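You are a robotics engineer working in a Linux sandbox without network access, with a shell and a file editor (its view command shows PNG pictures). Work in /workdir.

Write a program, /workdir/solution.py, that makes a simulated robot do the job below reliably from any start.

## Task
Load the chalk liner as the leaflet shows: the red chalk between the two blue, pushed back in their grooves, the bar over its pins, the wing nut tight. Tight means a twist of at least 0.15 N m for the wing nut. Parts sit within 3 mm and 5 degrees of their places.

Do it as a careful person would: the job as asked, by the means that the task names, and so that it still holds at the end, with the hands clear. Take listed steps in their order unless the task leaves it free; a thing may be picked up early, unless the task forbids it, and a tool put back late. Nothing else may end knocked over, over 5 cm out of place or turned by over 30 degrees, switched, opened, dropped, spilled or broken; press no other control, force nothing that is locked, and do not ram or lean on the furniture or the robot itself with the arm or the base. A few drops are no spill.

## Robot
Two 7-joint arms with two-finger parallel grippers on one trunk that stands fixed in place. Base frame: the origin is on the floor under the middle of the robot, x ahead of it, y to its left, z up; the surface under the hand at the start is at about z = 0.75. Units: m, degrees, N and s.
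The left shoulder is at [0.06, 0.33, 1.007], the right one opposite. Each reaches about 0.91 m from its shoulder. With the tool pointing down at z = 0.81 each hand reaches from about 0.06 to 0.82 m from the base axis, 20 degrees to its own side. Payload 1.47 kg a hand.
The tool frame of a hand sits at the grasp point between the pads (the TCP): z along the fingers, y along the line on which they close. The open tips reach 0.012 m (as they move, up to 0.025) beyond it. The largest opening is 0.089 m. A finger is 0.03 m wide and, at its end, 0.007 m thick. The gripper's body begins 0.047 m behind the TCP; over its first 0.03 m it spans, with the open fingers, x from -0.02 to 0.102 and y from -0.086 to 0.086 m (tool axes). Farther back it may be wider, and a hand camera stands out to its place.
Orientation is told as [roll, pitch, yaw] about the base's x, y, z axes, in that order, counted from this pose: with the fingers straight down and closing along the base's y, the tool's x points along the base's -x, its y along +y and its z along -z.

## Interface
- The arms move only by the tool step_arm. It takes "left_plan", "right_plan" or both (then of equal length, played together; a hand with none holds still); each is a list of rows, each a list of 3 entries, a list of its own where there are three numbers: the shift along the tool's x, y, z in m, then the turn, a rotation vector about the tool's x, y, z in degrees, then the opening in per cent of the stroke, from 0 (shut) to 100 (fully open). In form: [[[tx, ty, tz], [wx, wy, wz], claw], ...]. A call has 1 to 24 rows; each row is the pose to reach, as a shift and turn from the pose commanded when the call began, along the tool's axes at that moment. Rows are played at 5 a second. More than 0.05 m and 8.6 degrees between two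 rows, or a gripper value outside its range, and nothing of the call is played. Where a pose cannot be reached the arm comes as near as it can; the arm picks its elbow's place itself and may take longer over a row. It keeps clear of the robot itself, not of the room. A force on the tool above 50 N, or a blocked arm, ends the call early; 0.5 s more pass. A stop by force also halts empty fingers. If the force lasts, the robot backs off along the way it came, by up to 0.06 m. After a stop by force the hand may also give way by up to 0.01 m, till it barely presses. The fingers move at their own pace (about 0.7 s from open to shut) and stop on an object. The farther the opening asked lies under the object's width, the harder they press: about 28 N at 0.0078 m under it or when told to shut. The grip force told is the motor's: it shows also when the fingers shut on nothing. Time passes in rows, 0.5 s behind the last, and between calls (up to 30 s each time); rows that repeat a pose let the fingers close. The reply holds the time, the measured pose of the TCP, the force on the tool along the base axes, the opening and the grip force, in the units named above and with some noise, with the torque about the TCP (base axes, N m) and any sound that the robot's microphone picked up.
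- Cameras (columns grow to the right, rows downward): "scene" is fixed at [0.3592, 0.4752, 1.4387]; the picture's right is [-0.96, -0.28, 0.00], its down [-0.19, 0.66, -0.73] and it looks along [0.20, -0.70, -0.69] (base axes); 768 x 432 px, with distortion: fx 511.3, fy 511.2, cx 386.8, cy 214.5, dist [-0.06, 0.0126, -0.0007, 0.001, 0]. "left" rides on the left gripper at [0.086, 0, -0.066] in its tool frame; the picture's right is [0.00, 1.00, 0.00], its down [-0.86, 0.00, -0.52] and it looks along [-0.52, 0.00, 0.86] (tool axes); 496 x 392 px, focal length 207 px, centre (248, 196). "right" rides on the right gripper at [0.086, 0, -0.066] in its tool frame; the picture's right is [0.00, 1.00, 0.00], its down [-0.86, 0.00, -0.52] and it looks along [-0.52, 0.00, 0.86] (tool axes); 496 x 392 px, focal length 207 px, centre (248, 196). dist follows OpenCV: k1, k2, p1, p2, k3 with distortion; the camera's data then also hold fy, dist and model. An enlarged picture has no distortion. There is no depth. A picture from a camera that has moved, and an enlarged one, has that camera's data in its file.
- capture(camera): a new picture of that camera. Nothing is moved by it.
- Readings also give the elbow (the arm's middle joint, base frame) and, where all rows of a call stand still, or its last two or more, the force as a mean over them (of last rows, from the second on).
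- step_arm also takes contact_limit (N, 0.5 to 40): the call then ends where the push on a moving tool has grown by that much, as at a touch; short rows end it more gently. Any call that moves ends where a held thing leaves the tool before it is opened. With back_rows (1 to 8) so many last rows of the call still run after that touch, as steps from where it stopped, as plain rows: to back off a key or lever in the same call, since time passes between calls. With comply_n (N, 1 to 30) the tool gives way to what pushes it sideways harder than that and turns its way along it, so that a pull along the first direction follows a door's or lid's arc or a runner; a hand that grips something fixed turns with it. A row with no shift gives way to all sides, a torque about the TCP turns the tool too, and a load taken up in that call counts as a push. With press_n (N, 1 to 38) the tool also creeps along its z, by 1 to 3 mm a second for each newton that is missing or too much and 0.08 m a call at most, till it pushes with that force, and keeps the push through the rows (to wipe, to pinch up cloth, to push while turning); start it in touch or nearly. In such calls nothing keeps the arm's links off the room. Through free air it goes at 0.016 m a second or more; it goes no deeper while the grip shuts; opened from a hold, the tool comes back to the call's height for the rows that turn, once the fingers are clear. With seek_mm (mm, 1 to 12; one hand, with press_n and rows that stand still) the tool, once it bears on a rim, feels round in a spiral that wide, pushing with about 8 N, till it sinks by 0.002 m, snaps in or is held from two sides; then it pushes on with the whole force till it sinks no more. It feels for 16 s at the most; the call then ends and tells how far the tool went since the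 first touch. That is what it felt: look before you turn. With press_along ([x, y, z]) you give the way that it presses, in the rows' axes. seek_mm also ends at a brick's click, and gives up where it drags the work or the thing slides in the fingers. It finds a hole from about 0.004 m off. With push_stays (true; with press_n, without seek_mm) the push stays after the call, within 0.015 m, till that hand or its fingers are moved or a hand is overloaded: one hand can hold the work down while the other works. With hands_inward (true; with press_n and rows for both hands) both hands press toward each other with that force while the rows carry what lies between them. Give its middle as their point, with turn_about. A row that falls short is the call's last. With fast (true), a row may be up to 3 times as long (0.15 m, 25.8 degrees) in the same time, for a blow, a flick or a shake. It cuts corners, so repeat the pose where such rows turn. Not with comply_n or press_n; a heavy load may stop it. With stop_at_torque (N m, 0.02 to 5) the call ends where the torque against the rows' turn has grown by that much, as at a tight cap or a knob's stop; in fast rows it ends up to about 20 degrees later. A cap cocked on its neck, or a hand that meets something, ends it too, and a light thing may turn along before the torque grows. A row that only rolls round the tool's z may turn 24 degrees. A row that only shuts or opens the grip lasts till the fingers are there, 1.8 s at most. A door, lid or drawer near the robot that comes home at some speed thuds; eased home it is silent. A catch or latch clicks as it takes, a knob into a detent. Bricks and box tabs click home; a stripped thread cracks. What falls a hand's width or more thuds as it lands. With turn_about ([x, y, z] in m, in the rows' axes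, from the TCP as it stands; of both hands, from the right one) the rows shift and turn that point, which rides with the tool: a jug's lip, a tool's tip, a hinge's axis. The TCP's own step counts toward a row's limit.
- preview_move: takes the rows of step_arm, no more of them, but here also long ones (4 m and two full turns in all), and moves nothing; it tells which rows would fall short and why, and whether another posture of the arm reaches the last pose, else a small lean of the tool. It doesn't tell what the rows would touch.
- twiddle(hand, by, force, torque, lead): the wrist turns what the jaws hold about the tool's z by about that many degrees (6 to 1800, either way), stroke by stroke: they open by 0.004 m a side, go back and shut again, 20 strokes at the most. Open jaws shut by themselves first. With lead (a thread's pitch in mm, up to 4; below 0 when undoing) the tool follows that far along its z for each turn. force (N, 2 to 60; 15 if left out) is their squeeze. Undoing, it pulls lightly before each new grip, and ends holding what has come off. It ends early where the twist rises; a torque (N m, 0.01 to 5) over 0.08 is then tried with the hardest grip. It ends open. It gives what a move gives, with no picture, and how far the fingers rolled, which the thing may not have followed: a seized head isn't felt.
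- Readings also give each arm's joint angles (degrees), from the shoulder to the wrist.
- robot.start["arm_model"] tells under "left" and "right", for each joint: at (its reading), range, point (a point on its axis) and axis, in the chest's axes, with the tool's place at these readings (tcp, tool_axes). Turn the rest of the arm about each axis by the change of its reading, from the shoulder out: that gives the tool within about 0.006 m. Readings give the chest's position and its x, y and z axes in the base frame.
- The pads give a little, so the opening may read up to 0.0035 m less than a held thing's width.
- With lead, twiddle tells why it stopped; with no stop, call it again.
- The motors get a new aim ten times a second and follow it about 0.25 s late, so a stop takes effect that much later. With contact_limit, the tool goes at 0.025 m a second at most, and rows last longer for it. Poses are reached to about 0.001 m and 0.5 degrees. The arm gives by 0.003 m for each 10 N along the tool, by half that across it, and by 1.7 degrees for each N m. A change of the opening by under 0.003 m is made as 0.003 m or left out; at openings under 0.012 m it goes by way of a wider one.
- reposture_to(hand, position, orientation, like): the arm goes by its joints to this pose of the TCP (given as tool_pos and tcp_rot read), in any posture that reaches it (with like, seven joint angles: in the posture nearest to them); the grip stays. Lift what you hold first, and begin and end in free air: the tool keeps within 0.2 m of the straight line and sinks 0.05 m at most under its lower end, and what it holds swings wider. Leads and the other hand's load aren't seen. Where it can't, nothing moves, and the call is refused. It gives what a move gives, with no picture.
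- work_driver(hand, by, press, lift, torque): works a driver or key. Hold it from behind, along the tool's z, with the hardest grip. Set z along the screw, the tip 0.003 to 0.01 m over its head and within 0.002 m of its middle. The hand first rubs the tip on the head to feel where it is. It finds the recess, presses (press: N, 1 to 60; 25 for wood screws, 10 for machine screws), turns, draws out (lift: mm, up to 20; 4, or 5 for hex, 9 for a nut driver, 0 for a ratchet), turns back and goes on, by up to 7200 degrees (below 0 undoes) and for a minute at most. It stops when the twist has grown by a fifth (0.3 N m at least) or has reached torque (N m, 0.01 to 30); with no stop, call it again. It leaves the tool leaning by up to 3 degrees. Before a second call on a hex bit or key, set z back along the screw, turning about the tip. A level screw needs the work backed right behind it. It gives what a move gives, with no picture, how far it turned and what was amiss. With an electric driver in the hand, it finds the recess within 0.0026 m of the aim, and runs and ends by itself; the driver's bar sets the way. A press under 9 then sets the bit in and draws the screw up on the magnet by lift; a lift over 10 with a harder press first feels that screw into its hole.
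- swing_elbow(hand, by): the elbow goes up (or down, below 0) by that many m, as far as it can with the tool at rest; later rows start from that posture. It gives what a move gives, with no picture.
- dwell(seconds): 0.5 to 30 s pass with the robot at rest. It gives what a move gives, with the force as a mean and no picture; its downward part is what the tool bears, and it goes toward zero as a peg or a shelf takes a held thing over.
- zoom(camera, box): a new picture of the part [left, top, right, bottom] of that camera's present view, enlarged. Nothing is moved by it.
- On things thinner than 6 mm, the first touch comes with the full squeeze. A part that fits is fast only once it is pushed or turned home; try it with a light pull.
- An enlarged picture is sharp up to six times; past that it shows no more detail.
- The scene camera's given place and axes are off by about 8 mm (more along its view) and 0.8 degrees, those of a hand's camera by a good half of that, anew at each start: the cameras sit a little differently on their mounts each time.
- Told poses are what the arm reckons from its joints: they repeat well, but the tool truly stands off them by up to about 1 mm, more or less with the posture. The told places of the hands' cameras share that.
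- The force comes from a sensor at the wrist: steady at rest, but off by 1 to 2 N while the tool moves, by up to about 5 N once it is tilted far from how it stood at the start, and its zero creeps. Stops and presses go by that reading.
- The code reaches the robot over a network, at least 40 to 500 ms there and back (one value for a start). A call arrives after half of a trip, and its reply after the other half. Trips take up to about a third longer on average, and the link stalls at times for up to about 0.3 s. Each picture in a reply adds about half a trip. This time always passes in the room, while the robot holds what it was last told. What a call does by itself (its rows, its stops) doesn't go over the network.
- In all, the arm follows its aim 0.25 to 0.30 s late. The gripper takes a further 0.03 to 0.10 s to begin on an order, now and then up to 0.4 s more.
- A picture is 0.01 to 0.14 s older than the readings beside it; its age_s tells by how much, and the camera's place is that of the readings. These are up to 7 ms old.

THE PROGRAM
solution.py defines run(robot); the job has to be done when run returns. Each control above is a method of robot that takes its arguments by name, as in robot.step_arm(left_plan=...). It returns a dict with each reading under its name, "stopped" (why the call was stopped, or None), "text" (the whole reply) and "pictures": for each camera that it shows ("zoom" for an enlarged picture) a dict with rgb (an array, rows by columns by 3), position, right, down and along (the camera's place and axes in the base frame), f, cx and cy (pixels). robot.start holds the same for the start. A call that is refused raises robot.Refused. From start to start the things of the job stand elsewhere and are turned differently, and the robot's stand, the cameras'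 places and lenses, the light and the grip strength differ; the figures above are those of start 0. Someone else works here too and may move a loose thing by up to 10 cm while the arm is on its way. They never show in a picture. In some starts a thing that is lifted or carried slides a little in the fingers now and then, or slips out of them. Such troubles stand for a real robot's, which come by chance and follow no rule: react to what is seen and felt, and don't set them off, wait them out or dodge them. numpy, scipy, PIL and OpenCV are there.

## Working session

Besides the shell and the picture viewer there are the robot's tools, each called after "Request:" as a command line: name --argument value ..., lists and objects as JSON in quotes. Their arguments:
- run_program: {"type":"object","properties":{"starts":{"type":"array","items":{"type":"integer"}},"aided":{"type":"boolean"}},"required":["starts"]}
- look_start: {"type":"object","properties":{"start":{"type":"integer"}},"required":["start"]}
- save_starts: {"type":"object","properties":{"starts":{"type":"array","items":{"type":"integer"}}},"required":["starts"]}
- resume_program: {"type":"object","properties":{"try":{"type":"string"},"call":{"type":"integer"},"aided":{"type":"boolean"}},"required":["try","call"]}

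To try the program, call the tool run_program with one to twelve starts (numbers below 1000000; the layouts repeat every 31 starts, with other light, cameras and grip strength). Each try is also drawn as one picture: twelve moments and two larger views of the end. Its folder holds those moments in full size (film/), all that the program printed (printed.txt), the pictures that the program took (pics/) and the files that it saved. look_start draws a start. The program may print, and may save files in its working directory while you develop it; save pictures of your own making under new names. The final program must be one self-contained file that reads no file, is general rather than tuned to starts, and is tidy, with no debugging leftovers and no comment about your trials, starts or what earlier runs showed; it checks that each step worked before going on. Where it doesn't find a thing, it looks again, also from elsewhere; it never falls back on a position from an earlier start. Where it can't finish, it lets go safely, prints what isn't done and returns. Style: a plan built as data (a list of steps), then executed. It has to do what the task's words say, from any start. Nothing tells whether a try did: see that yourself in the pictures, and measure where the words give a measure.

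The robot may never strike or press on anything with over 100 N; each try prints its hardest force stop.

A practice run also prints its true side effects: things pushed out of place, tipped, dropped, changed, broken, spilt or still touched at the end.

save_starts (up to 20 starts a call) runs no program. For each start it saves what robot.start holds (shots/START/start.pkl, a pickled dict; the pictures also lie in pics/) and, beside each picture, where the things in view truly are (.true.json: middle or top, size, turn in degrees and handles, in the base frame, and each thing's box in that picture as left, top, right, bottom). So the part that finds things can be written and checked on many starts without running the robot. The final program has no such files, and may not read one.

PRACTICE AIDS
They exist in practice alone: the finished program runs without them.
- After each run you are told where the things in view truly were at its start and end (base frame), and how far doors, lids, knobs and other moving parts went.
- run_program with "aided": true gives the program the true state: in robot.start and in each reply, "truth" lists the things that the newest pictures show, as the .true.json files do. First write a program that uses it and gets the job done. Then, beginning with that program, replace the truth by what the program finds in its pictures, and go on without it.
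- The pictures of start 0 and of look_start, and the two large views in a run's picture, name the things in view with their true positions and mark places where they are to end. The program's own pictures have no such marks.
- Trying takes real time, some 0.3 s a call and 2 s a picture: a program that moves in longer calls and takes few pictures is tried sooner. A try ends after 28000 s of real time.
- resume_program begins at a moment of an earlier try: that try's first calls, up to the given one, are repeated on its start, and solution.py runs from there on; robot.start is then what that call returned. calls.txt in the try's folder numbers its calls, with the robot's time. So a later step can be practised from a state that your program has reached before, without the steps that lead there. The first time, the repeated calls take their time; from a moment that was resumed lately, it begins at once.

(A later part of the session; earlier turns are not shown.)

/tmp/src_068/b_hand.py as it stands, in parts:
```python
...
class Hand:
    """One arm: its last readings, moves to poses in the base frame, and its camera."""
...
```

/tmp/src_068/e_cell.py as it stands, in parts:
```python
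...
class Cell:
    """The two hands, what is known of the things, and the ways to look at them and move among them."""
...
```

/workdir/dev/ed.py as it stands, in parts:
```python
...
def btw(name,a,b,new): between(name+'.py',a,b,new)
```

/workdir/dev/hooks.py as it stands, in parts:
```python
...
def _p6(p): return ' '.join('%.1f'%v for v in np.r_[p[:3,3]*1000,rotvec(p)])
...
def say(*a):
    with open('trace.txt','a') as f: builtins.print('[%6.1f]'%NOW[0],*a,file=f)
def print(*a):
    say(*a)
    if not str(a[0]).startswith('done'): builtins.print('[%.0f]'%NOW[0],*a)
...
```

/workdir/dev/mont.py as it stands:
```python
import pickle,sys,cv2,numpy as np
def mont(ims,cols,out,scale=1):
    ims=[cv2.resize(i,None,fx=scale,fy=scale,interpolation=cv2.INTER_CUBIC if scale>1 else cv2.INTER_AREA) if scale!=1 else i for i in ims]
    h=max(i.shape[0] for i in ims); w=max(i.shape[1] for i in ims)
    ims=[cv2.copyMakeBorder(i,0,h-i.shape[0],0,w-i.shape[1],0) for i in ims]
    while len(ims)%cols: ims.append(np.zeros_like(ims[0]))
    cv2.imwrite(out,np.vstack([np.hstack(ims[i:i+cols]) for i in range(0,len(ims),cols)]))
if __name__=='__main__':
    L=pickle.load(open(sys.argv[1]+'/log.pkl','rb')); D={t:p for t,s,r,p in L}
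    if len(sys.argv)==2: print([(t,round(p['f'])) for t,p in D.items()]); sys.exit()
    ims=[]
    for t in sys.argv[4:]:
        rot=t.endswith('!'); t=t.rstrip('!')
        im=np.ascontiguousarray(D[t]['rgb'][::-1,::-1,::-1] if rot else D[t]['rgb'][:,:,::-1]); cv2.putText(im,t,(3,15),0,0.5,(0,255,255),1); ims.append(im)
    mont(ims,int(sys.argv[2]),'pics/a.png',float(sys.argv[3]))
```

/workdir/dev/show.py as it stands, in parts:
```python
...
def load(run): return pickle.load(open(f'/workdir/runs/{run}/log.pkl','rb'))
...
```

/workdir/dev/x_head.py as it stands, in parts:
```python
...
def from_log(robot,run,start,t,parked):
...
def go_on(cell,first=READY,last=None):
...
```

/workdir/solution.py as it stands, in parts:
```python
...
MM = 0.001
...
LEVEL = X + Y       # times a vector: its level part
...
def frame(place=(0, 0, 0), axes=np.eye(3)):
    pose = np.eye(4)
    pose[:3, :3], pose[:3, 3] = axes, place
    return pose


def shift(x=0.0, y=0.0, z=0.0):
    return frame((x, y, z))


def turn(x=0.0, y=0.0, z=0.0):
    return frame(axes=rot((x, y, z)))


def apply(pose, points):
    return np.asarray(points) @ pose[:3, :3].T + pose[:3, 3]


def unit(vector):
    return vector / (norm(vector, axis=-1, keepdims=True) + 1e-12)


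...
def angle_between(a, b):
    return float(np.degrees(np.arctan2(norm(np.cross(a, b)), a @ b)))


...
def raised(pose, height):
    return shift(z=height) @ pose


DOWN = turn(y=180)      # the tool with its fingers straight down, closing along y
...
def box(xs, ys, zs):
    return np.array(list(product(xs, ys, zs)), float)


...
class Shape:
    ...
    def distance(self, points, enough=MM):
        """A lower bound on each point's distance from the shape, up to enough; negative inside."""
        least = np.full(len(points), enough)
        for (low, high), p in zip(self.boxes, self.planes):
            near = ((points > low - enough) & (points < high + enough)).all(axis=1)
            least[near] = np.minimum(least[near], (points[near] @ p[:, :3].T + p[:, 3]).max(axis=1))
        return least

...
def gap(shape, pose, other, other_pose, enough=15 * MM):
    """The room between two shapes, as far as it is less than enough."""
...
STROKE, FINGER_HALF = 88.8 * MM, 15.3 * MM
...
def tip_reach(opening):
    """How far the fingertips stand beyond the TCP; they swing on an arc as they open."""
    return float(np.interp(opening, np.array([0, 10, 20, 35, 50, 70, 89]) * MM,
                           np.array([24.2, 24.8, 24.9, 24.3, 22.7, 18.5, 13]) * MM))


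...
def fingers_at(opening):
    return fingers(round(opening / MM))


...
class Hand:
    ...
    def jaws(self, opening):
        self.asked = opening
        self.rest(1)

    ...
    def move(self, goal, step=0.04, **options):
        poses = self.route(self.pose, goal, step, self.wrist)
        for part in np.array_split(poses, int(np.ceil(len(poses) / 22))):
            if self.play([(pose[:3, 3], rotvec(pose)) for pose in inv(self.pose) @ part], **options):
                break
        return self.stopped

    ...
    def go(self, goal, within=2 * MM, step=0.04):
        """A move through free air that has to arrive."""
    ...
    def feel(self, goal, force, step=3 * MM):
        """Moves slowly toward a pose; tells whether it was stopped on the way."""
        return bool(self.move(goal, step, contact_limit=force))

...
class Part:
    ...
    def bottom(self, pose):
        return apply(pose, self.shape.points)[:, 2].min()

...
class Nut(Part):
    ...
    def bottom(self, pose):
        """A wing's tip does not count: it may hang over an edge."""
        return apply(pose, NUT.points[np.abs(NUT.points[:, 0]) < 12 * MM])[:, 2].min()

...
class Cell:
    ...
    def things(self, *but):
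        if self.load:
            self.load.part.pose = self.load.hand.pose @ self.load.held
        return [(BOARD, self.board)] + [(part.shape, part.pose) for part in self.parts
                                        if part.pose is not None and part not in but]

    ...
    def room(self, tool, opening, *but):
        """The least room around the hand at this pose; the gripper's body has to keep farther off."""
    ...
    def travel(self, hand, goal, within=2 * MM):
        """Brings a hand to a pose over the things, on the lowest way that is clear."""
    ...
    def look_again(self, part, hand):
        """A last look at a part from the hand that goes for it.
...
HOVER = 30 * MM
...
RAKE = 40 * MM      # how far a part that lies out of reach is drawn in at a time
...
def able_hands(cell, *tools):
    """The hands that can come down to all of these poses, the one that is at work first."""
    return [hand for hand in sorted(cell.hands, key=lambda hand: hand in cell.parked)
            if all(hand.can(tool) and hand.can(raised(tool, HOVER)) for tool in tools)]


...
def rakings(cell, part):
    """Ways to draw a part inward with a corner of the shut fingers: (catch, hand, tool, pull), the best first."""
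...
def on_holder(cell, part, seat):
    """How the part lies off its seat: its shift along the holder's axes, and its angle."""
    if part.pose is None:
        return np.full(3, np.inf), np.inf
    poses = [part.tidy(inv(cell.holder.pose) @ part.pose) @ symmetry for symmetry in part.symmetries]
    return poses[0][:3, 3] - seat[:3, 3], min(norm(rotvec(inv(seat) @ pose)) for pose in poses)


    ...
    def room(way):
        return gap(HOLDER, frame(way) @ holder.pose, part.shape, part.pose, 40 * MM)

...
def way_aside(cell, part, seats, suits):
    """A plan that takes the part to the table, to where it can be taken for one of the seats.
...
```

```bash
cd /workdir; ls dev; cat dev/build.sh dev/xb.sh dev/t_draw.py dev/x15.py; cat dev/hooks.py 2>/dev/null | head -120
```

```text
base.py
build.sh
collect.py
ed.py
hooks.py
lib.py
m_l.npy
m_r.npy
mont.py
mot0.py
orth.py
show.py
src
t_bar.py
t_cal.py
t_col.py
t_creep.py
t_draw.py
t_far.py
t_find.py
t_find2.py
t_hold.py
t_ik.py
t_m.py
t_nut.py
t_nut2.py
t_ov.py
t_ov2.py
t_pale.py
t_plan.py
t_sl.py
t_snap.py
t_tilt.py
t_tumb.py
t_tumb2.py
t_why.py
tri.py
tri2.py
vis0.py
x1.py
x10.py
x11.py
x12.py
x13.py
x14.py
x15.py
x16.py
x17.py
x18.py
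x2.py
x3.py
x4.py
x6.py
x7.py
x8.py
x9.py
x_base.py
x_head.py
xb.sh
#!/bin/bash
cd /workdir
if [ "$1" = final ]; then cat dev/src/*.py > solution.py; else cat dev/src/*.py dev/hooks.py $1 > solution.py; fi
python3 -c "import solution" && wc -l solution.py
#!/bin/bash
cd /workdir; cat dev/src/*.py dev/hooks.py dev/x_head.py $1 > solution.py; python3 -c "import solution"
import sys; sys.path.insert(0,'/workdir'); 
import os; os.chdir('/tmp')
from solution import *
import solution as S
class R:
    start={}
cell=from_log(R(),sys.argv[2],15,float(sys.argv[1]),['right']); holder=cell.holder; part=cell.nut
for h in cell.hands: pass
print(S._p6(inv(holder.pose)@part.pose),'reach %.1f'%(reach_at_stud(cell,holder.pose)*1000))
def room(way): return gap(HOLDER, frame(way) @ holder.pose, part.shape, part.pose, 40 * MM)
others = cell.things(holder, part, *cell.riders(holder))
for way in sorted(ring(0,0,0,35*MM), key=lambda way: -room(way) - 3 * room(way / 3))[:10]:
    goal=frame(way)@holder.pose
    print((way*1000).round(),'room %.1f %.1f'%(room(way)*1000,room(way/3)*1000),'over',cell.overhangs(holder,goal),'reach %.1f'%(reach_at_stud(cell,goal)*1000),[round(gap(HOLDER, raised(goal, 3 * MM), *o)*1000) for o in others],bool(plan(cell,holder,holder.pose,[goal])))
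SEED=3
def _run(robot):
    cell=from_log(robot,'055_start46',15,288,['left'])
    cell.right.asked=STROKE; rnd=np.random.default_rng(SEED)
    for k in range(10):
        t=NOW[0]
        def take():
            fetch(cell, cell.nut, [NUT_START @ turn(z=yaw) for yaw in range(0, 360, 30)], square_pinch)
        for tries in range(8):
            if attempt(take): break
            attempt(make_safe,cell); go_on(cell,READY,"the chalks still right back")
        else: print('GAVE UP'); return
        print('  taken after %.0f'%(NOW[0]-t))
        def drop():
            hand=cell.load.hand
            for _ in range(80):
                off=rnd.uniform((-50,-95,0,4),(50,25,360,22))
                goal=cell.holder.pose@shift(off[0]*MM,off[1]*MM,STUD_TOP+off[3]*MM)@turn(z=off[2])
                if hand.can(raised(goal@inv(cell.load.held),0.03)) and abs(hand.wrist_at(goal@inv(cell.load.held)))<140: break
            cell.travel(hand, goal@inv(cell.load.held)); print('DROP',k,off.round())
            hand.jaws(25*MM); raise Setback('dropped')
        attempt(drop); t=NOW[0]; attempt(make_safe,cell)
        if cell.nut.pose is not None: print('  at',_p6(inv(cell.holder.pose)@cell.nut.pose))
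        go_on(cell,READY,"the chalks still right back")
        print('  cleared in %.0f'%(NOW[0]-t))
    go_on(cell,READY)


# ======== development hooks ========
import pickle, time, traceback
LOG=[]; NOW=[0.0]; TRUTH=[None]; CELL=[None]
def _p6(p): return ' '.join('%.1f'%v for v in np.r_[p[:3,3]*1000,rotvec(p)])
import builtins
def say(*a):
    with open('trace.txt','a') as f: builtins.print('[%6.1f]'%NOW[0],*a,file=f)
def print(*a):
    say(*a)
    if not str(a[0]).startswith('done'): builtins.print('[%.0f]'%NOW[0],*a)
_read=Hand.read
def read(self,reply):
    _read(self,reply); self.moment=np.array(reply[self.side+'_moment']); NOW[0]=reply.get('time',NOW[0])
    for l in reply.get('text','').split('\n'):
        if l.startswith(self.side+' hand') and ('reach' in l or 'short' in l): say('SHORT',l[:200],self.joints)
        if l.startswith('sound') or 'microphone' in l: say('SOUND',l[:200])
    if self.stopped: say('STOP',self.side,self.stopped[:110],'at',(self.place*1000).round(1),'F',self.force,'M',self.moment)
Hand.read=read
_view=Hand._view
def view_(self,pic):
    v=_view(self,pic); v.n=len(LOG)
    c=CELL[0]
    LOG.append(dict(t=NOW[0],side=self.side,mount=self.mount,w=self.opening,pic={**{k:pic[k] for k in pic if k!='rgb'},'jpg':cv2.imencode('.jpg',pic['rgb'],[1,96])[1]},fits=[],
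        board=c.board,parts=[p.pose for p in c.parts]))
    return v
Hand._view=view_
_cinit=Cell.__init__
def cinit(self,robot): _cinit(self,robot); CELL[0]=self
Cell.__init__=cinit
_NAMES={id(HOLDER):'HOLDER',id(CHALK):'CHALK',id(BAR):'BAR',id(NUT):'NUT',id(MAT):'MAT'}
_fit=fit
def fit(views,shape,pose,slack,*a,**k):
    f=_fit(views,shape,pose,slack,*a,**k)
    if len(views)==1 and hasattr(views[0],'n'): LOG[views[0].n]['fits'].append((_NAMES[id(shape)],pose,tuple(slack),f.pose,f.score,f.count))
    return f
_st=Cell.still_there
def st(self,part,view,*a):
    old=part.pose; n0=len(LOG[view.n]['fits']); r=_st(self,part,view,*a); fs=max(LOG[view.n]['fits'][n0:],key=lambda f:f[4])
    say('  see',part.name,'#%d'%view.n,r,'score %.2f n %d'%fs[4:6],'moved',((part.pose-old)[:3,3]*1000).round(1),'at',_p6(part.pose)); return r
Cell.still_there=st
_cf=Cell.confirm
def cf(self,part):
    r=_cf(self,part); say('  confirm',part.name,'#%d'%(len(LOG)-1),r,'best %.2f'%max([f[4] for f in LOG[-1]['fits']] or [0]),_p6(part.pose)); return r
Cell.confirm=cf
_cl=check_load
def check_load(cell):
    _cl(cell); say('  held #%d'%(len(LOG)-1),_p6(cell.load.held),'score',['%.2f'%f[4] for f in LOG[-1]['fits'][-2:]],'w %.1f'%(cell.load.hand.opening*1000),np.round(cell.load.hand.joints))
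_pick=straddle
def straddle(cell,part,hand,grip):
    say('pick',part.name,hand.side,'cost %.2f'%grip.cost,'w %.1f'%(grip.hold.width*1000),'tool',(grip.tool[:3,3]*1000).round(1),'z',grip.tool[:3,2].round(2),'x',grip.tool[:3,0].round(2),'held',_p6(grip.held),np.round(hand.joints)); return _pick(cell,part,hand,grip)
_pd=put_down
def put_down(cell,goal):
    t=goal@inv(cell.load.held); say('put_down',_p6(goal),'tool z',t[:3,2].round(2),'x',t[:3,0].round(2),'wrist_at %.0f'%cell.load.hand.wrist_at(t)); _pd(cell,goal)
_dr=scoop
def scoop(cell,part): say('scoop',part.name); return _dr(cell,part)
_rk=rake
def rake(cell,part):
    r=_rk(cell,part); say("rake",part.name,r); return r
_oh=on_holder
def on_holder(cell,part,seat):
    r=_oh(cell,part,seat)
    if norm(r[0])<0.03: say('  on_holder',part.name,(r[0]*1000).round(2),'%.1f'%r[1])
    return r
_lo=lower
def lower(*a):
    r=_lo(*a); say('  lower ended %.1f above'%(r*1000)); return r
_pb=push_back
def push_back(cell,chalk,seat,short): say('push_back',chalk.name,short); _pb(cell,chalk,seat,short)
_spin=Hand.spin
def spin(self,angle,*a,**k):
    w,z=self.wrist,self.place.copy(); r=_spin(self,angle,*a,**k)
    say('  spin %.0f'%angle,{n:v for n,v in k.items() if n!='turn_about'},'wrist %.0f -> %.0f'%(w,self.wrist),'moved',((self.place-z)*1000).round(2),'z %.1f'%(self.place[2]*1000),'F',self.force,'M',self.moment,'w %.1f'%(self.opening*1000)); return r
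Hand.spin=spin
_rp=Hand.reposture
def rp(self,goal): q=self.joints; _rp(self,goal); say('  reposture',self.side,q,'->',self.joints)
Hand.reposture=rp
_os=on_stud
def on_stud(cell,hand):
    r=_os(cell,hand); fs=LOG[-1]['fits'][-1]; say('  on_stud #%d'%(len(LOG)-1),r,'score %.2f n %d'%fs[4:6],_p6(inv(cell.holder.pose@NUT_SEAT)@fs[3]),'h %.2f'%(inv(cell.holder.pose@NUT_SEAT)@cell.nut.pose*1000)[2,3],'holder',_p6(cell.holder.pose)); return r
_hv=head_view
def head_view(cell,hand):
    old=cell.holder.pose; v=_hv(cell,hand); fs=LOG[-1]['fits'][-1]
    say('  see holder #%d'%v.n,'score %.2f n %d'%fs[4:6],'moved',((cell.holder.pose-old)[:3,3]*1000).round(1),'at',_p6(cell.holder.pose)); return v
_play=Hand.play
def play(self,rows,**k):
    r=_play(self,rows,**k)
    if CELL[0] and CELL[0].load and CELL[0].load.part is CELL[0].nut and norm(rows[-1][0])<0.002 and norm(rows[-1][1])<0.01: say('    play',(rows[-1][0]*1000).round(2),'z %.1f'%(self.place[2]*1000),'F',self.force)
    return r
Hand.play=play
_ease=Hand.ease
def ease(self): _ease(self); say('    ease z %.1f'%(self.place[2]*1000),'F',self.force,'M',self.moment)
Hand.ease=ease
_at=attempt
def attempt(action,*a):
    say('==',action.__name__,a[1:])
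    def wrapped(*a):
        try: action(*a)
        except Setback: raise
        except Exception: print('FAULT',traceback.format_exc()); raise
    return _at(wrapped,*a)
_run=run
def run(robot):
    np.set_printoptions(suppress=True,linewidth=200)
    try: _run(robot)
    except Exception: traceback.print_exc(); print(traceback.format_exc())
    finally: pickle.dump(LOG,open('log.pkl','wb'))
_do=draw_off
def draw_off(cell,part):
    p=cell.holder.pose; r=_do(cell,part); say('draw_off',part.name,r,((cell.holder.pose-p)[:3,3]*1000).round(1)); return r
_sh=shut
def shut(hand,part,grip,least):
    j=hand.jaws
    def jaws(o):
        j(o); say('  jaws %.1f -> %.1f'%(o*1000,hand.opening*1000),'sq',hand.squeeze,'planned %.1f'%(grip.hold.width*1000))
    hand.jaws=jaws
    try: _sh(hand,part,grip,least)
    finally: del hand.jaws
```

```bash
cd /workdir; ls runs | tail -14; ls runs/068_start67 runs/068_start73; cat runs/068_start67/printed.txt | head -30; echo; cat runs/068_start73/printed.txt | head -30; wc -l runs/068_start67/calls.txt runs/068_start73/calls.txt
```

```text
067_start45
067_start47
067_start52
067_start62
068_start64
068_start65
068_start66
068_start67
068_start68
068_start69
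068_start70
068_start71
068_start72
068_start73
runs/068_start67:
calls.txt
film
film.png
pics
printed.txt
solution.py

runs/068_start73:
calls.txt
film
film.png
pics
printed.txt
solution.py
done: the board found
done: the left hand calibrated
done: the right hand calibrated
done: the holder found and clear
  setback: the right hand was stopped: stopped in row 1 (right hand): the held thing left the tool; the commanded pose is now the measured one
done: the holder found and clear
  setback: the right hand was stopped: stopped in row 6 (right hand): the held thing left the tool; the commanded pose is now the measured one
done: the holder found and clear
  setback: the blue chalk lies where no hand can take it
done: the holder found and clear
  setback: the blue chalk lies where no hand can take it
done: the holder found and clear
  setback: the blue chalk lies where no hand can take it
done: the holder found and clear
  setback: the blue chalk lies where no hand can take it
done: the holder found and clear
  setback: the blue chalk lies where no hand can take it
done: the holder found and clear
  setback: the blue chalk lies where no hand can take it
done: the holder found and clear
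  setback: the blue chalk lies where no hand can take it
NOT DONE: a blue chalk back in the far groove; the red chalk back in the middle groove; a blue chalk back in the near groove; the bar over its pins; the chalks still right back; the wing nut on its thread; the chalks not shaken out; the wing nut run down; the chalks right back before they are clamped; the wing nut tight; every part seen in its place; the hands clear

done: the board found
done: the left hand calibrated
done: the right hand calibrated
done: the holder found and clear
done: a blue chalk back in the far groove
done: the red chalk back in the middle groove
done: a blue chalk back in the near groove
done: the bar over its pins
done: the chalks still right back
  setback: the left hand was stopped: stopped in row 1 (left hand): the held thing left the tool; the commanded pose is now the measured one
done: the holder found and clear
done: a blue chalk back in the far groove
done: the red chalk back in the middle groove
done: a blue chalk back in the near groove
done: the bar over its pins
done: the chalks still right back
  setback: the wing nut lies where no hand can take it
done: the holder found and clear
done: a blue chalk back in the far groove
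done: the red chalk back in the middle groove
done: a blue chalk back in the near groove
done: the bar over its pins
done: the chalks still right back
  setback: the wing nut lies where no hand can take it
done: the holder found and clear
done: a blue chalk back in the far groove
done: the red chalk back in the middle groove
done: a blue chalk back in the near groove
done: the bar over its pins
done: the chalks still right back
  127 runs/068_start67/calls.txt
  629 runs/068_start73/calls.txt
  756 total
```

```bash
cd /workdir; cat dev/x_head.py dev/x14.py; cut -c1-150 runs/068_start67/calls.txt | sed -n 55,100p; grep -n "left the tool\|held thing" runs/068_start73/calls.txt | cut -c1-200; ls runs/067_start45 runs/067_start52; sed -n 1,60p dev/lib.py
```

```text
def restore(robot,run):
    s=pickle.load(open(f'/workdir/runs/{run}/state.pkl','rb')); now=dict(robot.start)
    class R:
        start={**s['start'],**{k:v for k,v in now.items() if k!='pictures'}}
        def __getattr__(self,n): return getattr(robot,n)
    cell=Cell(R()); cell.board=s['board']
    for h,m in zip(cell.hands,s['mounts']): h.mount=m
    for p,q in zip(cell.parts,s['parts']): p.pose=q
    cell.parked={h for h in cell.hands if h.side in s['parked']}
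    return cell
def snap(cell,hand,part,tag='',m=12*MM):
    v=hand.close_up(around(part.shape,part.pose,m))
    f=fit([v],part.shape,part.pose,(4,4,4,15,15,15),(),part.colour)
    say('snap #%d'%v.n,tag,'%.2f'%f.score,_p6(f.pose),'up',f.pose[2,:3].round(2),'w %.1f'%(hand.opening*1000),'sq',hand.squeeze,'F',hand.force,'z %.1f'%(hand.place[2]*1000)); return f
def refit(cell,hand,part,tag=''):
    f=snap(cell,hand,part,tag); part.pose=cell.nut.put(f.pose,partial(cell.level,part)); return f
def from_log(robot,run,start,t,parked):
    L=pickle.load(open(f'/workdir/runs/{run}/log.pkl','rb')); now=dict(robot.start); s0=pickle.load(open(f'/workdir/shots/{start}/start.pkl','rb'))
    class R:
        start={**s0,**{k:v for k,v in now.items() if k!='pictures'}}
        def __getattr__(self,n): return getattr(robot,n)
    cell=Cell(R()); e=[e for e in L if e['t']>=t][0]; cell.board=e['board']
    for h in cell.hands: h.mount=[e for e in L if e['side']==h.side][-1]['mount'] if sum(e['side']==h.side for e in L)>4 else h.mount
    for p,q in zip(cell.parts,e['parts']): p.pose=q
    cell.parked={h for h in cell.hands if h.side in parked}
    return cell
def slides(cell,hand,tag):
    H=cell.holder.pose; v=hand.close_up(apply(H, box((-58, 58), (-108, 30), (5, 32)) * MM)); out=[]
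    h=fit([v],HOLDER,H,(3,3,2,2,2,3),[(BAR,H@BAR_SEAT)]).pose
    for k,c in enumerate(cell.chalks):
        p=H@CHALK_SEATS[k]; others=[(BAR,H@BAR_SEAT)]
        f=fit([v],CHALK,p@shift(c.slide([v],p,others)),RESTING,others,c.colour); out.append('%6.1f'%((inv(p)@f.pose)[0,3]*1000))
    say('SL #%d'%v.n,tag,*out,'holder',_p6(inv(H)@h),'tcp',(hand.place*1000).round(1),'F',hand.force,'M',hand.moment)
def go_on(cell,first=READY,last=None):
    names=[s.name for s in PLAN]; setbacks,number=Counter(),names.index(first)
    while number<len(PLAN):
        step=PLAN[number]
        if attempt(step.action,cell,*step.arguments):
            print('done:',step.name); number+=1
            if step.name==last: return
            continue
        setbacks[step.name]+=1; attempt(make_safe,cell)
        if setbacks[step.name]>step.setbacks: print('NOT DONE',names[number:]); return
        number=names.index(step.resume or step.name)
SEED=2
def _run(robot):
    cell=from_log(robot,'055_start46',15,243.7,['left'])
    cell.right.asked=STROKE; rnd=np.random.default_rng(SEED)
    for k in range(9):
        g=k%3; chalk=cell.chalks[g]
        def drop():
            seat=fetch(cell, chalk, [CHALK_SEATS[g] @ end for end in chalk.symmetries], lambda grip: grip.cost < 3)
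            hand=cell.load.hand
            for _ in range(50):
                off=rnd.uniform((-45,-90,-60,25),(45,-10,60,45))
                goal=cell.holder.pose@frame(np.r_[off[0]*MM,off[1]*MM,seat[2,3]+off[3]*MM],rot(Z*off[2])@seat[:3,:3])
                if hand.can(raised(goal@inv(cell.load.held),0.03)): break
            cell.travel(hand, goal@inv(cell.load.held)); print('DROP',k,chalk.name,off.round())
            hand.jaws(25*MM); raise Setback('dropped')
        attempt(drop); t=NOW[0]; attempt(make_safe,cell)
        if chalk.pose is not None: print('  at',_p6(inv(cell.holder.pose)@chalk.pose))
        go_on(cell,READY,"a blue chalk back in the near groove")
        print('  recovered in %.0f'%(NOW[0]-t), attempt(check_chalks,cell))
55 136.6 s step_arm
56 137.0 s zoom
57 139.5 s step_arm
58 139.9 s zoom
59 142.2 s step_arm
60 143.3 s step_arm
61 143.7 s zoom
62 146.1 s step_arm
63 147.1 s step_arm
64 149.0 s step_arm
65 149.4 s zoom
66 151.9 s step_arm
67 153.6 s step_arm
68 154.0 s zoom
69 155.8 s step_arm
70 156.9 s step_arm
71 159.3 s step_arm
72 160.6 s step_arm
73 161.1 s zoom
74 164.2 s step_arm
75 164.7 s zoom
76 167.1 s step_arm
77 167.5 s zoom
78 170.6 s step_arm
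79 171.7 s step_arm
80 172.1 s zoom
81 174.5 s step_arm
82 175.6 s step_arm
83 176.7 s step_arm
84 178.8 s step_arm
85 179.3 s zoom
86 180.8 s step_arm
87 182.6 s step_arm
88 183.1 s zoom
89 184.6 s step_arm
90 186.6 s step_arm
91 188.3 s step_arm
92 189.7 s step_arm
93 190.1 s zoom
94 191.9 s step_arm
95 192.3 s zoom
96 194.7 s step_arm
97 195.1 s zoom
98 198.3 s step_arm
99 198.7 s zoom
100 221.1 s step_arm
runs/067_start45:
calls.txt
film
film.png
log.pkl
pics
printed.txt
solution.py
trace.txt

runs/067_start52:
calls.txt
film
film.png
log.pkl
pics
printed.txt
solution.py
trace.txt
import glob,pickle,sys,time,cv2,numpy as np
sys.path.insert(0,'/workdir/dev')
from mont import mont
_src=''.join(open(f).read() for f in sorted(glob.glob('/workdir/dev/src/*.py')))
open('/tmp/allsrc.py','w').write(_src)
exec(compile(_src,'/tmp/allsrc.py','exec'))
np.set_printoptions(precision=4,suppress=True,linewidth=160)
def overlay(view,items,scale=1,text='',fingers=False):
    im=np.ascontiguousarray(view.rgb[:,:,::-1].astype(np.uint8))
    if scale!=1: im=cv2.resize(im,None,fx=scale,fy=scale,interpolation=cv2.INTER_CUBIC)
    cols=[(0,255,255),(255,0,255),(0,255,0),(255,255,0),(255,255,255),(0,0,255)]
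    for k,(shape,pose) in enumerate(items):
        idx,_=shape.edges_seen(apply(inv(pose),view.eye)); pts=apply(pose,shape.at[idx])
        if not fingers: pts=pts[view.sees(pts)]
        for u,v in (view.project(pts)+0.5)*scale-0.5:
            if abs(u)<5000 and abs(v)<5000: cv2.circle(im,(int(round(u*16)),int(round(v*16))),12,cols[k%6],-1,cv2.LINE_AA,4)
    cv2.putText(im,text,(3,15),0,0.5,(0,255,255),1)
    return im
def p6(pose): return np.r_[pose[:3,3]*1000,rotvec(pose)].round(2)
```

```bash
cd /workdir; cat dev/ed.py; cat > /tmp/e1.py <<'EOF'
import sys; sys.path.insert(0,'/workdir/dev')
from ed import *
btw('f_handle','def rakings(cell, part):','def on_holder(cell, part, seat):','''def rakings(cell, part):
    """Ways to draw a part inward with the shut fingers: (merit, tool, pull), the best first.

    One that lies against the rim can only be pushed off it at a slant, from one end.
    """
    def distances(places):
        return claw.distance(((points - places[:, None]) @ axes).reshape(-1, 3), 4 * MM).reshape(-1, len(points))

    claw, found = fingers_at(0), []
    points = apply(part.pose, part.shape.at[::1 + len(part.shape.at) // 300])
    pulls = [pull for pull in (-RAKE * (cell.board @ turn(z=yaw))[:3, 0] for yaw in (0, 22, -22, 45, -45, 65, -65))
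             if all(gap(part.shape, frame(pull * share + 3 * MM * Z) @ part.pose, *thing) > MM
                    for share, thing in product((0.3, 0.6, 1), cell.things(part)))]
    spots = box(*(np.arange(along.min() - 20 * MM, along.max() + 20 * MM, 2 * MM) for along in points.T[:2]),
                part.bottom(part.pose) + np.array([2, 6]) * MM)
    for tilt, roll in product((10, 18, 26, 36), (180, 90, -90)):
        axes = (cell.board @ turn(y=-tilt) @ turn(z=roll) @ DOWN)[:3, :3]
        corners = claw.points @ axes.T
        edge = corners[corners[:, 2] < corners[:, 2].min() + 0.5 * MM].mean(axis=0)
        if able_hands(cell, frame(part.place - edge, axes)):
            places = spots[np.abs(distances(spots - edge).min(axis=1) - 2.5 * MM) < MM] - edge
            for pull in pulls:
                for place, caught in zip(places, distances(places + pull / 5) < -0.5 * MM):
                    if caught.mean() > 0.005:
                        miss = norm(np.cross(points[caught].mean(axis=0) - part.place, unit(pull))[2])
                        found.append((caught.mean() * -pull[0] / (miss + 15 * MM), frame(place, axes), pull))
    return sorted(found, key=lambda way: -way[0])


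def rake(cell, part):
    """Draws a part that no jaws can take toward the robot; tells whether there was a way to."""
    for _, tool, pull in rakings(cell, part):
        if (able_hands(cell, tool)
                and all(cell.room(frame(pull * share) @ tool, 0, part) > 1.5 * MM for share in (0, 0.5, 1))
                and cell.room(raised(tool, HOVER), STROKE / 2) > 3 * MM):
            hand = able_hands(cell, tool)[0]
            hand.asked, before = STROKE / 2, part.place
            cell.travel(hand, raised(tool, HOVER))
            cell.look_again(part, hand)
            tool = frame((part.place - before) * LEVEL) @ tool
            hand.jaws(0)
            hand.go(tool @ shift(z=-20 * MM), 0.7 * MM)
            hand.feel(tool, 2.5, step=2 * MM)
            hand.feel(frame(pull) @ hand.pose, 5)
            hand.move(raised(hand.pose, HOVER), 10 * MM)
            part.pose = frame(pull / 2) @ part.pose
            return True
    return False


''')
EOF
python3 /tmp/e1.py; cat > dev/t_rim.py <<'EOF'
import sys; sys.path.insert(0,'/workdir'); 
import os,time; os.chdir('/tmp')
from solution import *
import solution as S
from builtins import print
class R:
    start={}
np.set_printoptions(suppress=True,precision=2)
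cell=from_log(R(),sys.argv[2],15,float(sys.argv[1]),['left'])
print('board',S._p6(cell.board),'holder',S._p6(cell.holder.pose))
def first(part):
    t=time.time(); ways=rakings(cell,part); t1=time.time()-t
    for k,(m,tool,pull) in enumerate(ways):
        if (able_hands(cell, tool)
                and all(cell.room(frame(pull * share) @ tool, 0, part) > 1.5 * MM for share in (0, 0.5, 1))
                and cell.room(raised(tool, HOVER), STROKE / 2) > 3 * MM):
            tip=apply(inv(cell.board)@tool,(0,0,tip_reach(0)))
            print('   way',k,'of',len(ways),'merit %.3f'%m,able_hands(cell,tool)[0].side,'tilt %.0f'%angle_between(tool[:3,2],-Z),'x',tool[:3,0],'pull',pull*1000,'tip',tip*1000,'t %.1f %.1f'%(t1,time.time()-t)); return
    print('   none of',len(ways),'t %.1f %.1f'%(t1,time.time()-t))
for y in (-0.22,-0.1,0,0.1,0.22):
    for part,pose in ((cell.chalks[0],shift(0.1168,y,0.005)@turn(z=90)),(cell.nut,shift(0.1045,y,0.0065)@turn(y=90)@turn(z=90)),(cell.nut,shift(0.1150,y,0)@turn(z=90)),(cell.bar,shift(0.0992,y,0.004)@turn(z=90))):
        old=part.pose; part.pose=cell.board@pose
        print(part.name,y,'plan',bool(way_aside(cell,part,(),None))); first(part); part.pose=old
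EOF
dev/xb.sh dev/x15.py; grep -n "==" runs/067_start45/trace.txt | head; timeout 550 python3 dev/t_rim.py 130 067_start45
```

```text
def sub(path,pairs):
    p='/workdir/dev/src/'+path if '/' not in path else path; s=open(p).read()
    for a,b in pairs:
        assert s.count(a)==1,(path,s.count(a),a)
        s=s.replace(a,b)
    open(p,'w').write(s)
def between(path,a,b,new):
    p='/workdir/dev/src/'+path if '/' not in path else path; s=open(p).read(); i=s.index(a); j=s.index(b,i) if b else len(s)
    open(p,'w').write(s[:i]+new+s[j:])
def rep(name,a,b): sub(name+'.py',[(a,b)])
def btw(name,a,b,new): between(name+'.py',a,b,new)Traceback (most recent call last):
  File "/workdir/dev/t_rim.py", line 9, in <module>
    cell=from_log(R(),sys.argv[2],15,float(sys.argv[1]),['left'])
  File "/workdir/solution.py", line 2291, in from_log
    cell=Cell(R()); e=[e for e in L if e['t']>=t][0]; cell.board=e['board']
                      ~~~~~~~~~~~~~~~~~~~~~~~~~~~^^^
IndexError: list index out of range
```

```bash
cd /workdir; for r in $(ls -d runs/0[456]*/ ); do if [ -f $r/log.pkl ]; then python3 - $r <<'EOF'
import pickle,sys,numpy as np
L=pickle.load(open(sys.argv[1]+'log.pkl','rb'))
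if L and L[-1]['board'] is not None and L[-1]['board'][0,3]>0.70: print(sys.argv[1],len(L),round(L[-1]['t']),L[-1]['board'][:3,3].round(3),round(np.degrees(np.arctan2(L[-1]['board'][1,0],L[-1]['board'][0,0]))))
EOF
fi; done; ls shots | tr '\n' ' '; python3 - <<'EOF'
import json,glob
for s in range(31):
    fs=glob.glob(f'/workdir/shots/{s}/pics/*scene*.true.json') or glob.glob(f'/workdir/shots/{s}/*scene*.true.json')
    if not fs: continue
    t=json.load(open(fs[0])); 
    if s==0: print(str(t)[:700])
EOF
```

```text
runs/055_start45/ 136 694 [ 0.725 -0.125  0.762] 0
runs/055_start52/ 134 620 [ 0.724 -0.125  0.762] 0
runs/067_start45/ 14 76 [ 0.732 -0.116  0.762] 0
runs/067_start52/ 14 72 [ 0.74  -0.104  0.762] 0
0 1 10 11 12 13 14 15 16 17 18 19 2 20 21 22 23 24 25 26 27 28 29 3 30 4 5 6 7 8 9 {'time_s': 0.0, 'things': [{'name': 'blue chalk', 'centre': [0.576, -0.285, 0.775], 'size': [0.08, 0.01, 0.01], 'yaw': -90.0, 'tilt': 8, 'foot_top_z': [0.769, 0.781], 'box': [383, 166, 400, 194]}, {'name': 'red chalk', 'centre': [0.531, -0.285, 0.775], 'size': [0.08, 0.01, 0.01], 'yaw': -90.0, 'tilt': 8, 'foot_top_z': [0.769, 0.781], 'box': [406, 170, 421, 198]}, {'name': 'blue chalk', 'centre': [0.621, -0.285, 0.775], 'size': [0.08, 0.01, 0.01], 'yaw': -90.0, 'tilt': 8, 'foot_top_z': [0.769, 0.781], 'box': [362, 162, 378, 190]}, {'name': 'clamp bar', 'centre': [0.57, 0.12, 0.774], 'size': [0.1, 0.045, 0.008], 'yaw': 180.0, 'tilt': 0, 'foot_top_z': [0.77, 0.778], 'box': [279, 331, 355, 377]}
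```

```bash
cd /workdir; grep -n "==" runs/055_start45/trace.txt | head -20; timeout 550 python3 dev/t_rim.py 130 055_start45
```

```text
1:[   0.0] == find_board ()
3:[   0.0] == prepare ('left',)
11:[  42.6] == prepare ('right',)
17:[ 100.1] == ready_holder ()
20:[ 103.5] == seat_chalk (2,)
39:[ 141.2] == seat_chalk (1,)
60:[ 184.2] == seat_chalk (0,)
79:[ 223.7] == seat_bar ()
103:[ 298.5] == check_chalks ()
117:[ 302.5] == start_nut ()
135:[ 389.2] == make_safe ()
136:[ 391.0] == ready_holder ()
143:[ 395.4] == seat_chalk (2,)
149:[ 396.8] == seat_chalk (1,)
155:[ 398.1] == seat_chalk (0,)
161:[ 399.4] == seat_bar ()
167:[ 400.8] == check_chalks ()
181:[ 404.8] == start_nut ()
196:[ 444.6] == check_chalks ()
210:[ 451.0] == run_nut_down ()
board 724.7 -124.7 762.4 0.0 0.0 0.1 holder 724.3 -124.8 763.7 -0.1 -0.0 0.1
blue chalk -0.22 plan False
   way 7467 of 8060 merit 0.009 right tilt 26 x [ 0. -1. -0.] pull [-16.85 -36.28  -0.  ] tip [ 114.12 -161.99    5.07] t 4.4 13.2
wing nut -0.22 plan False
   way 1988 of 3271 merit 0.020 right tilt 18 x [ 0. -1. -0.] pull [-16.85 -36.28  -0.  ] tip [ 113.2  -185.39    4.16] t 2.4 4.8
wing nut -0.22 plan True
   way 2967 of 4080 merit 0.022 right tilt 26 x [0.9  0.   0.44] pull [-16.85 -36.28  -0.  ] tip [ 106.37 -193.37    8.71] t 2.5 5.8
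bar -0.22 plan False
   none of 0 t 2.7 2.7
blue chalk -0.1 plan False
   way 7105 of 7375 merit 0.007 right tilt 18 x [ 0. -1. -0.] pull [-16.85 -36.28  -0.  ] tip [112.49 -41.99   4.16] t 4.3 12.5
wing nut -0.1 plan False
   way 2988 of 4493 merit 0.020 right tilt 18 x [ 0. -1. -0.] pull [-16.85 -36.28  -0.  ] tip [113.2  -65.39   4.16] t 3.0 6.3
wing nut -0.1 plan False
   way 2603 of 3641 merit 0.022 right tilt 26 x [0.9  0.   0.44] pull [-16.85 -36.28  -0.  ] tip [106.37 -73.37   8.71] t 2.3 5.0
bar -0.1 plan False
   way 184 of 1772 merit 0.023 right tilt 18 x [0.95 0.   0.31] pull [-16.96  36.23  -0.  ] tip [ 99.21 -78.01   6.73] t 3.1 3.4
blue chalk 0 plan False
   way 5766 of 5779 merit 0.004 right tilt 26 x [-0.  1. -0.] pull [-16.85 -36.28  -0.  ] tip [112.12  58.01   5.07] t 3.2 9.3
wing nut 0 plan False
   way 3010 of 3491 merit 0.012 right tilt 26 x [0.9  0.   0.44] pull [-16.96  36.23  -0.  ] tip [104.22 -15.36   8.71] t 1.9 4.8
wing nut 0 plan False
   way 1885 of 2651 merit 0.022 right tilt 26 x [0.9  0.   0.44] pull [-16.85 -36.28  -0.  ] tip [106.37  26.63   8.71] t 1.7 3.5
bar 0 plan False
   way 272 of 2501 merit 0.024 right tilt 36 x [0.81 0.   0.59] pull [-16.85 -36.28  -0.  ] tip [ 92.93 -40.01  14.99] t 2.4 2.9
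blue chalk 0.1 plan False
   none of 2088 t 1.2 2.6
wing nut 0.1 plan False
   way 1391 of 1405 merit 0.006 right tilt 36 x [0.81 0.   0.59] pull [-16.96  36.23  -0.  ] tip [112.84  84.62  14.99] t 1.0 1.5
wing nut 0.1 plan False
   way 985 of 1189 merit 0.013 right tilt 36 x [0.81 0.   0.59] pull [-16.85 -36.28  -0.  ] tip [110.99 126.62  10.99] t 0.9 1.2
bar 0.1 plan False
   way 462 of 3439 merit 0.040 right tilt 36 x [0.81 0.   0.59] pull [-37.06 -15.04  -0.  ] tip [94.98 87.99 14.99] t 1.8 2.5
blue chalk 0.22 plan False
   none of 0 t 1.4 1.4
wing nut 0.22 plan False
   way 2613 of 2981 merit 0.012 left tilt 26 x [ 0. -1. -0.] pull [-16.96  36.23  -0.  ] tip [104.74 196.63   9.07] t 1.7 3.9
wing nut 0.22 plan False
   way 1893 of 2243 merit 0.013 left tilt 36 x [0.81 0.   0.59] pull [-16.85 -36.28  -0.  ] tip [110.99 246.62  10.99] t 1.4 3.0
bar 0.22 plan False
   none of 0 t 1.7 1.7
```

Request:
save_starts --starts '[67,73]'

```text
shots/67: start.pkl, pics/000_scene.true.json, pics/000_right.true.json, pics/000_left.true.json
shots/73: start.pkl, pics/000_scene.true.json, pics/000_right.true.json, pics/000_left.true.json
```

```bash
cd /workdir; cat > dev/x19.py <<'EOF'
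START=67; LAST="a blue chalk back in the far groove"
def _run(robot):
    now=dict(robot.start); s0=pickle.load(open(f'/workdir/shots/{START}/start.pkl','rb'))
    class R:
        start={**s0,**{k:v for k,v in now.items() if k not in ('pictures','arm_model','chest position')}}
        def __getattr__(self,n): return getattr(robot,n)
    cell=Cell(R())
    go_on(cell,"the board found",LAST)
EOF
cat >> dev/hooks.py <<'EOF'
_feel=Hand.feel
def feel(self,goal,force,step=3*MM):
    p=self.place.copy(); r=_feel(self,goal,force,step)
    if self.asked==0 and not self.holding or norm((goal[:3,3]-p)[:2])>0.03: say('  feel',self.side,'way',((goal[:3,3]-p)*1000).round(1),'went',((self.place-p)*1000).round(1),'z',goal[:3,2].round(2),'x',goal[:3,0].round(2),r)
    return r
Hand.feel=feel
EOF
dev/xb.sh dev/x19.py; cut -c1-100 runs/068_start73/calls.txt | sed -n 185,260p | tr '\n' ';'
```

```text
185 265.2 s step_arm;186 266.6 s step_arm;187 267.8 s step_arm;188 267.9 s zoom;189 268.9 s step_arm;190 269.0 s zoom;191 270.0 s step_arm;192 270.0 s zoom;193 271.0 s step_arm;194 271.1 s zoom;195 272.2 s step_arm;196 273.2 s step_arm;197 275.8 s step_arm;198 279.1 s step_arm;199 279.2 s zoom;200 282.7 s step_arm;201 283.6 s step_arm;202 283.7 s zoom;203 285.6 s step_arm;204 286.3 s step_arm;205 287.1 s step_arm;206 289.4 s step_arm;207 289.5 s zoom;208 290.6 s step_arm;209 292.0 s step_arm;210 292.0 s zoom;211 292.9 s step_arm;212 293.8 s step_arm;213 295.2 s step_arm;214 298.0 s step_arm;215 298.0 s zoom;216 303.5 s step_arm;217 303.5 s zoom;218 309.6 s step_arm;219 309.6 s zoom;220 311.0 s step_arm;221 311.0 s zoom;222 312.1 s step_arm;223 312.1 s zoom;224 313.9 s step_arm;225 313.9 s zoom;226 314.9 s step_arm;227 315.0 s zoom;228 316.3 s step_arm;229 317.6 s step_arm;230 321.2 s step_arm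;231 324.7 s step_arm;232 324.8 s zoom;233 326.4 s step_arm;234 326.5 s zoom;235 327.6 s step_arm;236 327.8 s zoom;237 328.8 s step_arm;238 328.8 s zoom;239 330.0 s step_arm;240 330.0 s zoom;241 331.1 s step_arm;242 331.1 s zoom;243 332.1 s step_arm;244 332.2 s zoom;245 333.3 s step_arm;246 333.4 s zoom;247 334.7 s step_arm;248 335.7 s step_arm;249 338.5 s step_arm;250 342.5 s step_arm;251 342.5 s zoom;252 352.4 s step_arm;253 352.5 s zoom;254 353.7 s step_arm;255 353.7 s zoom;256 355.5 s step_arm;257 355.6 s zoom;258 356.6 s step_arm;259 356.6 s zoom;260 357.6 s step_arm;
```

Request:
resume_program --try "068_start67" --call 98 --aided true

```text
start 67: the program ran to its end; ended at 667 s after 188 calls; force stops 0; side effects: none; picture: runs/070_start67/film.png
truly, at the start (base frame, m): blue chalk middle [0.676, -0.335, 0.775], turned -90.0 degrees; red chalk middle [0.631, -0.335, 0.775], turned -90.0 degrees; blue chalk middle [0.721, -0.335, 0.775], turned -90.0 degrees; clamp bar middle [0.67, 0.07, 0.774], turned 180.0 degrees; wing nut middle [0.765, 0.07, 0.771], turned -90.0 degrees
truly, at the end (base frame, m): blue chalk middle [0.676, -0.334, 0.775], turned -90.0 degrees; red chalk middle [0.631, -0.334, 0.775], turned -90.0 degrees; blue chalk middle [0.71, -0.185, 0.778], turned -90.0 degrees; liner holder middle [0.674, -0.106, 0.781], turned -180.0 degrees; liner parts board middle [0.695, -0.129, 0.764], turned -90.0 degrees; liner leaflet middle [0.926, -0.148, 0.883], turned -92.0 degrees; stationery drawer middle [0.464, -0.05, 0.637], slid to 0.0 (shut 0.0, open 0.27); white-clipped folder middle [0.845, -0.595, 0.763], turned -98.0 degrees; manila folder middle [0.829, -0.608, 0.757], turned -97.0 degrees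; white-clipped folder cover middle [0.839, -0.608, 0.766], turned to -0.0 degrees (shut 0.0, open 182.0); document envelope middle [1.094, -0.334, 0.935], turned -88.0 degrees
truly, parts that move: stationery drawer slides from 0 (shut) to 270 (open) mm: 0 at the start, 0 to 0 on the way, 0 at the end; white-clipped folder cover turns from 0 (shut) to 182 (open) degrees: -0 at the start, -0 to -0 on the way, -0 at the end; manila folder cover turns from 0 (shut) to 182 (open) degrees: -0 at the start, -0 to -0 on the way, -0 at the end; navy folder cover turns from 0 (shut) to 182 (open) degrees: -0 at the start, -0 to -0 on the way, -0 at the end
[614]   setback: the fingers met something on their way down
```

```bash
cd /workdir; grep -v "see \|on_holder\|spin" runs/070_start67/trace.txt | cut -c1-230 | sed -n 8,80p
```

```text
[ 313.8] STOP right stopped in row 12 (right hand): the force on the tool changed by as much as was asked; the commanded pose now  at [ 522.2 -119.6  774.3] F [-0.4  0.5  1. ] M [-0.04 -0.04  0.02]
[ 313.8]   feel right way [ -0.4   0.3 -59.1] went [ -0.2   0.7 -29. ] z [-0.  0. -1.] x [ 0.41 -0.91 -0.  ] True
[ 315.1] done: the right hand calibrated
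[ 315.1] == ready_holder ()
[ 318.7]   confirm holder #12 True best 0.80 675.1 -125.2 763.3 -0.2 -0.1 0.1
[ 318.7] done: the holder found and clear
[ 318.7] == seat_chalk (2,)
[ 321.5]   confirm blue chalk #13 True best 0.60 790.2 -312.3 767.0 -0.1 0.1 90.5
[ 321.5] draw_off blue chalk False [0. 0. 0.]
[ 321.5] scoop blue chalk
[ 357.2] STOP right stopped in row 11 (right hand): the force on the tool changed by as much as was asked; the commanded pose now  at [ 783.3 -254.1  792.3] F [-0.2  0.5  0.6] M [-0.06 -0.05  0.01]
[ 357.2]   feel right way [  3.1  -0.7 -19.9] went [  2.8  -0.8 -16.6] z [ 0.17  0.   -0.98] x [ 0. -1. -0.] True
[ 360.9]   feel right way [-16.9 -36.3   0. ] went [-17.5 -36.5   0.2] z [ 0.18 -0.   -0.98] x [ 0. -1.  0.] False
[ 362.6] rake blue chalk True
[ 366.0]   confirm blue chalk #15 True best 0.68 788.6 -328.2 766.9 -0.2 0.1 93.2
[ 366.0] draw_off blue chalk False [0. 0. 0.]
[ 366.0] scoop blue chalk
[ 396.8] STOP right stopped in row 11 (right hand): the force on the tool changed by as much as was asked; the commanded pose now  at [ 783.7 -270.7  792.5] F [-0.6  0.2  1.2] M [-0.05 -0.02  0.02]
[ 396.8]   feel right way [  3.9  -0.2 -19.6] went [  3.5  -0.5 -16. ] z [ 0.17  0.   -0.98] x [ 0. -1. -0.] True
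[ 400.5]   feel right way [-16.9 -36.3   0. ] went [-16.8 -37.1   0. ] z [ 0.17 -0.   -0.99] x [ 0. -1.  0.] False
[ 402.2] rake blue chalk True
[ 405.6]   confirm blue chalk #17 True best 0.71 788.2 -351.0 766.9 -0.1 0.1 95.9
[ 405.6] draw_off blue chalk False [0. 0. 0.]
[ 405.6] scoop blue chalk
[ 434.3] STOP right stopped in row 10 (right hand): the force on the tool changed by as much as was asked; the commanded pose now  at [ 783.3 -293.2  792.4] F [-0.4  0.   1. ] M [-0.02 -0.02  0.02]
[ 434.3]   feel right way [  3.3  -0.1 -19.6] went [  2.7  -0.2 -16.1] z [ 0.17  0.   -0.98] x [ 0. -1. -0.] True
[ 438.0]   feel right way [-28.3 -28.3   0. ] went [-27.9 -28.4   0.5] z [ 0.17 -0.   -0.98] x [-0. -1. -0.] False
[ 439.8] rake blue chalk True
[ 445.1]   confirm blue chalk #20 True best 0.72 787.5 -360.2 767.0 -0.2 0.2 97.4
[ 445.1] draw_off blue chalk False [0. 0. 0.]
[ 445.1] scoop blue chalk
[ 472.8]   feel right way [  3.1  -0.3 -19.8] went [  2.9   0.3 -20. ] z [ 0.17  0.   -0.98] x [ 0. -1. -0.] False
[ 474.7] STOP right stopped in row 5 (right hand): the force on the tool changed by as much as was asked; the commanded pose now l at [ 789.6 -414.7  789.4] F [-0.1  0.   0.2] M [-0.01  0.    0.03]
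[ 474.7]   feel right way [-16.9  36.3   0. ] went [-2.4  2.6  0.8] z [ 0.18  0.   -0.98] x [-0. -1. -0.] True
[ 476.4] rake blue chalk True
[ 482.9]   confirm blue chalk #23 True best 0.70 786.9 -358.7 767.0 -0.2 0.2 97.1
[ 482.9] draw_off blue chalk False [0. 0. 0.]
[ 482.9] scoop blue chalk
[ 510.5]   feel right way [  3.8  -0.4 -19.3] went [  4.   -0.2 -19.5] z [ 0.17  0.   -0.98] x [ 0. -1. -0.] False
[ 512.3] STOP right stopped in row 4 (right hand): the force on the tool changed by as much as was asked; the commanded pose now l at [ 789.9 -414.2  789.2] F [-0.5 -1.6  0.9] M [-0.08  0.06  0.02]
[ 512.3]   feel right way [-28.3  28.3   0. ] went [-4.   1.5  0.6] z [ 0.18  0.01 -0.98] x [-0.   -1.   -0.01] True
[ 514.0] rake blue chalk True
[ 519.8]   confirm blue chalk #26 True best 0.72 787.3 -357.8 767.0 -0.2 0.2 97.2
[ 519.8] draw_off blue chalk False [0. 0. 0.]
[ 519.8] scoop blue chalk
[ 547.4] STOP right stopped in row 10 (right hand): the force on the tool changed by as much as was asked; the commanded pose now  at [ 783.4 -299.9  792.6] F [-0.3  0.1  0.5] M [-0.01  0.    0.03]
[ 547.4]   feel right way [  3.2  -0.1 -19.6] went [  2.6  -0.2 -15.8] z [ 0.17  0.   -0.98] x [ 0. -1. -0.] True
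[ 551.1]   feel right way [-28.3 -28.3   0. ] went [-28.2 -28.3   0.1] z [ 0.18  0.   -0.98] x [-0.   -1.   -0.01] False
[ 552.8] rake blue chalk True
[ 558.5]   confirm blue chalk #29 True best 0.71 786.7 -369.0 767.0 -0.2 0.2 100.2
[ 558.5] draw_off blue chalk False [0. 0. 0.]
[ 558.5] scoop blue chalk
[ 589.8] STOP right stopped in row 11 (right hand): the force on the tool changed by as much as was asked; the commanded pose now  at [ 779.8 -310.8  788.2] F [-0.9 -0.5  0.6] M [ 0.04 -0.04  0.04]
[ 589.8]   feel right way [  7.2  -0.4 -18.9] went [  6.7  -0.4 -19.6] z [ 0.31  0.   -0.95] x [ 0. -1. -0.] True
[ 593.5]   feel right way [-28.3 -28.3   0. ] went [-27.7 -27.6   0. ] z [ 0.3  -0.   -0.95] x [-0. -1.  0.] False
[ 595.2] rake blue chalk True
[ 601.1]   confirm blue chalk #32 True best 0.74 786.3 -386.3 767.0 -0.2 0.2 111.6
[ 601.1] pick blue chalk right cost 1.58 w 10.0 tool [ 773.8 -354.7  788.4] z [ 0.  0. -1.] x [-0.37  0.93  0.  ] held -34.0 0.0 21.5 180.0 -0.0 0.4 [-11.  54.  18.  54. -15.  74.  44.]
[ 614.3] STOP right stopped in row 5 (right hand): the force on the tool changed by as much as was asked; the commanded pose now l at [ 774.5 -354.5  795.1] F [-0.6  0.   0.8] M [ 0.   -0.11  0.03]
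[ 614.3]   setback: the fingers met something on their way down
[ 614.3] == make_safe ()
[ 616.0] == ready_holder ()
[ 619.9]   confirm holder #34 True best 0.78 675.4 -123.8 763.0 -0.1 -0.2 -0.1
[ 619.9] done: the holder found and clear
[ 619.9] == seat_chalk (2,)
[ 624.1]   confirm blue chalk #35 True best 0.70 786.7 -386.6 767.0 0.0 -0.0 111.7
[ 624.1] pick blue chalk right cost 2.24 w 10.0 tool [ 797.1 -421.8  786. ] z [ 0.2  -0.03 -0.98] x [-0.35  0.93 -0.1 ] held 38.3 -0.0 15.4 179.8 0.0 -9.4 [-19.  58.  26.  50. -22.  77. -39.]
[ 639.7]   jaws 4.5 -> 10.0 sq 19.3 planned 10.0
[ 641.4]   held #38 37.3 0.3 14.6 -179.7 0.1 10.5 score ['0.76', '0.76'] w 10.0 [ -25.   64.   35.   57.  -37.   56. -103.]
[ 647.7]   held #40 37.3 0.3 14.7 -179.7 0.1 9.9 score ['0.79', '0.79'] w 10.0 [ -9.  52.  33.  71. -35.  68. -62.]
[ 652.0]   held #42 37.5 0.3 14.2 -179.7 0.1 10.7 score ['0.81', '0.81'] w 10.0 [ -9.  53.  32.  71. -35.  67. -62.]
[ 656.4]   lower ended 0.1 above
[ 656.4]   held #44 37.5 0.3 14.1 -179.7 0.0 10.8 score ['0.80', '0.63'] w 10.0 [ -9.  54.  32.  72. -36.  66. -62.]
```

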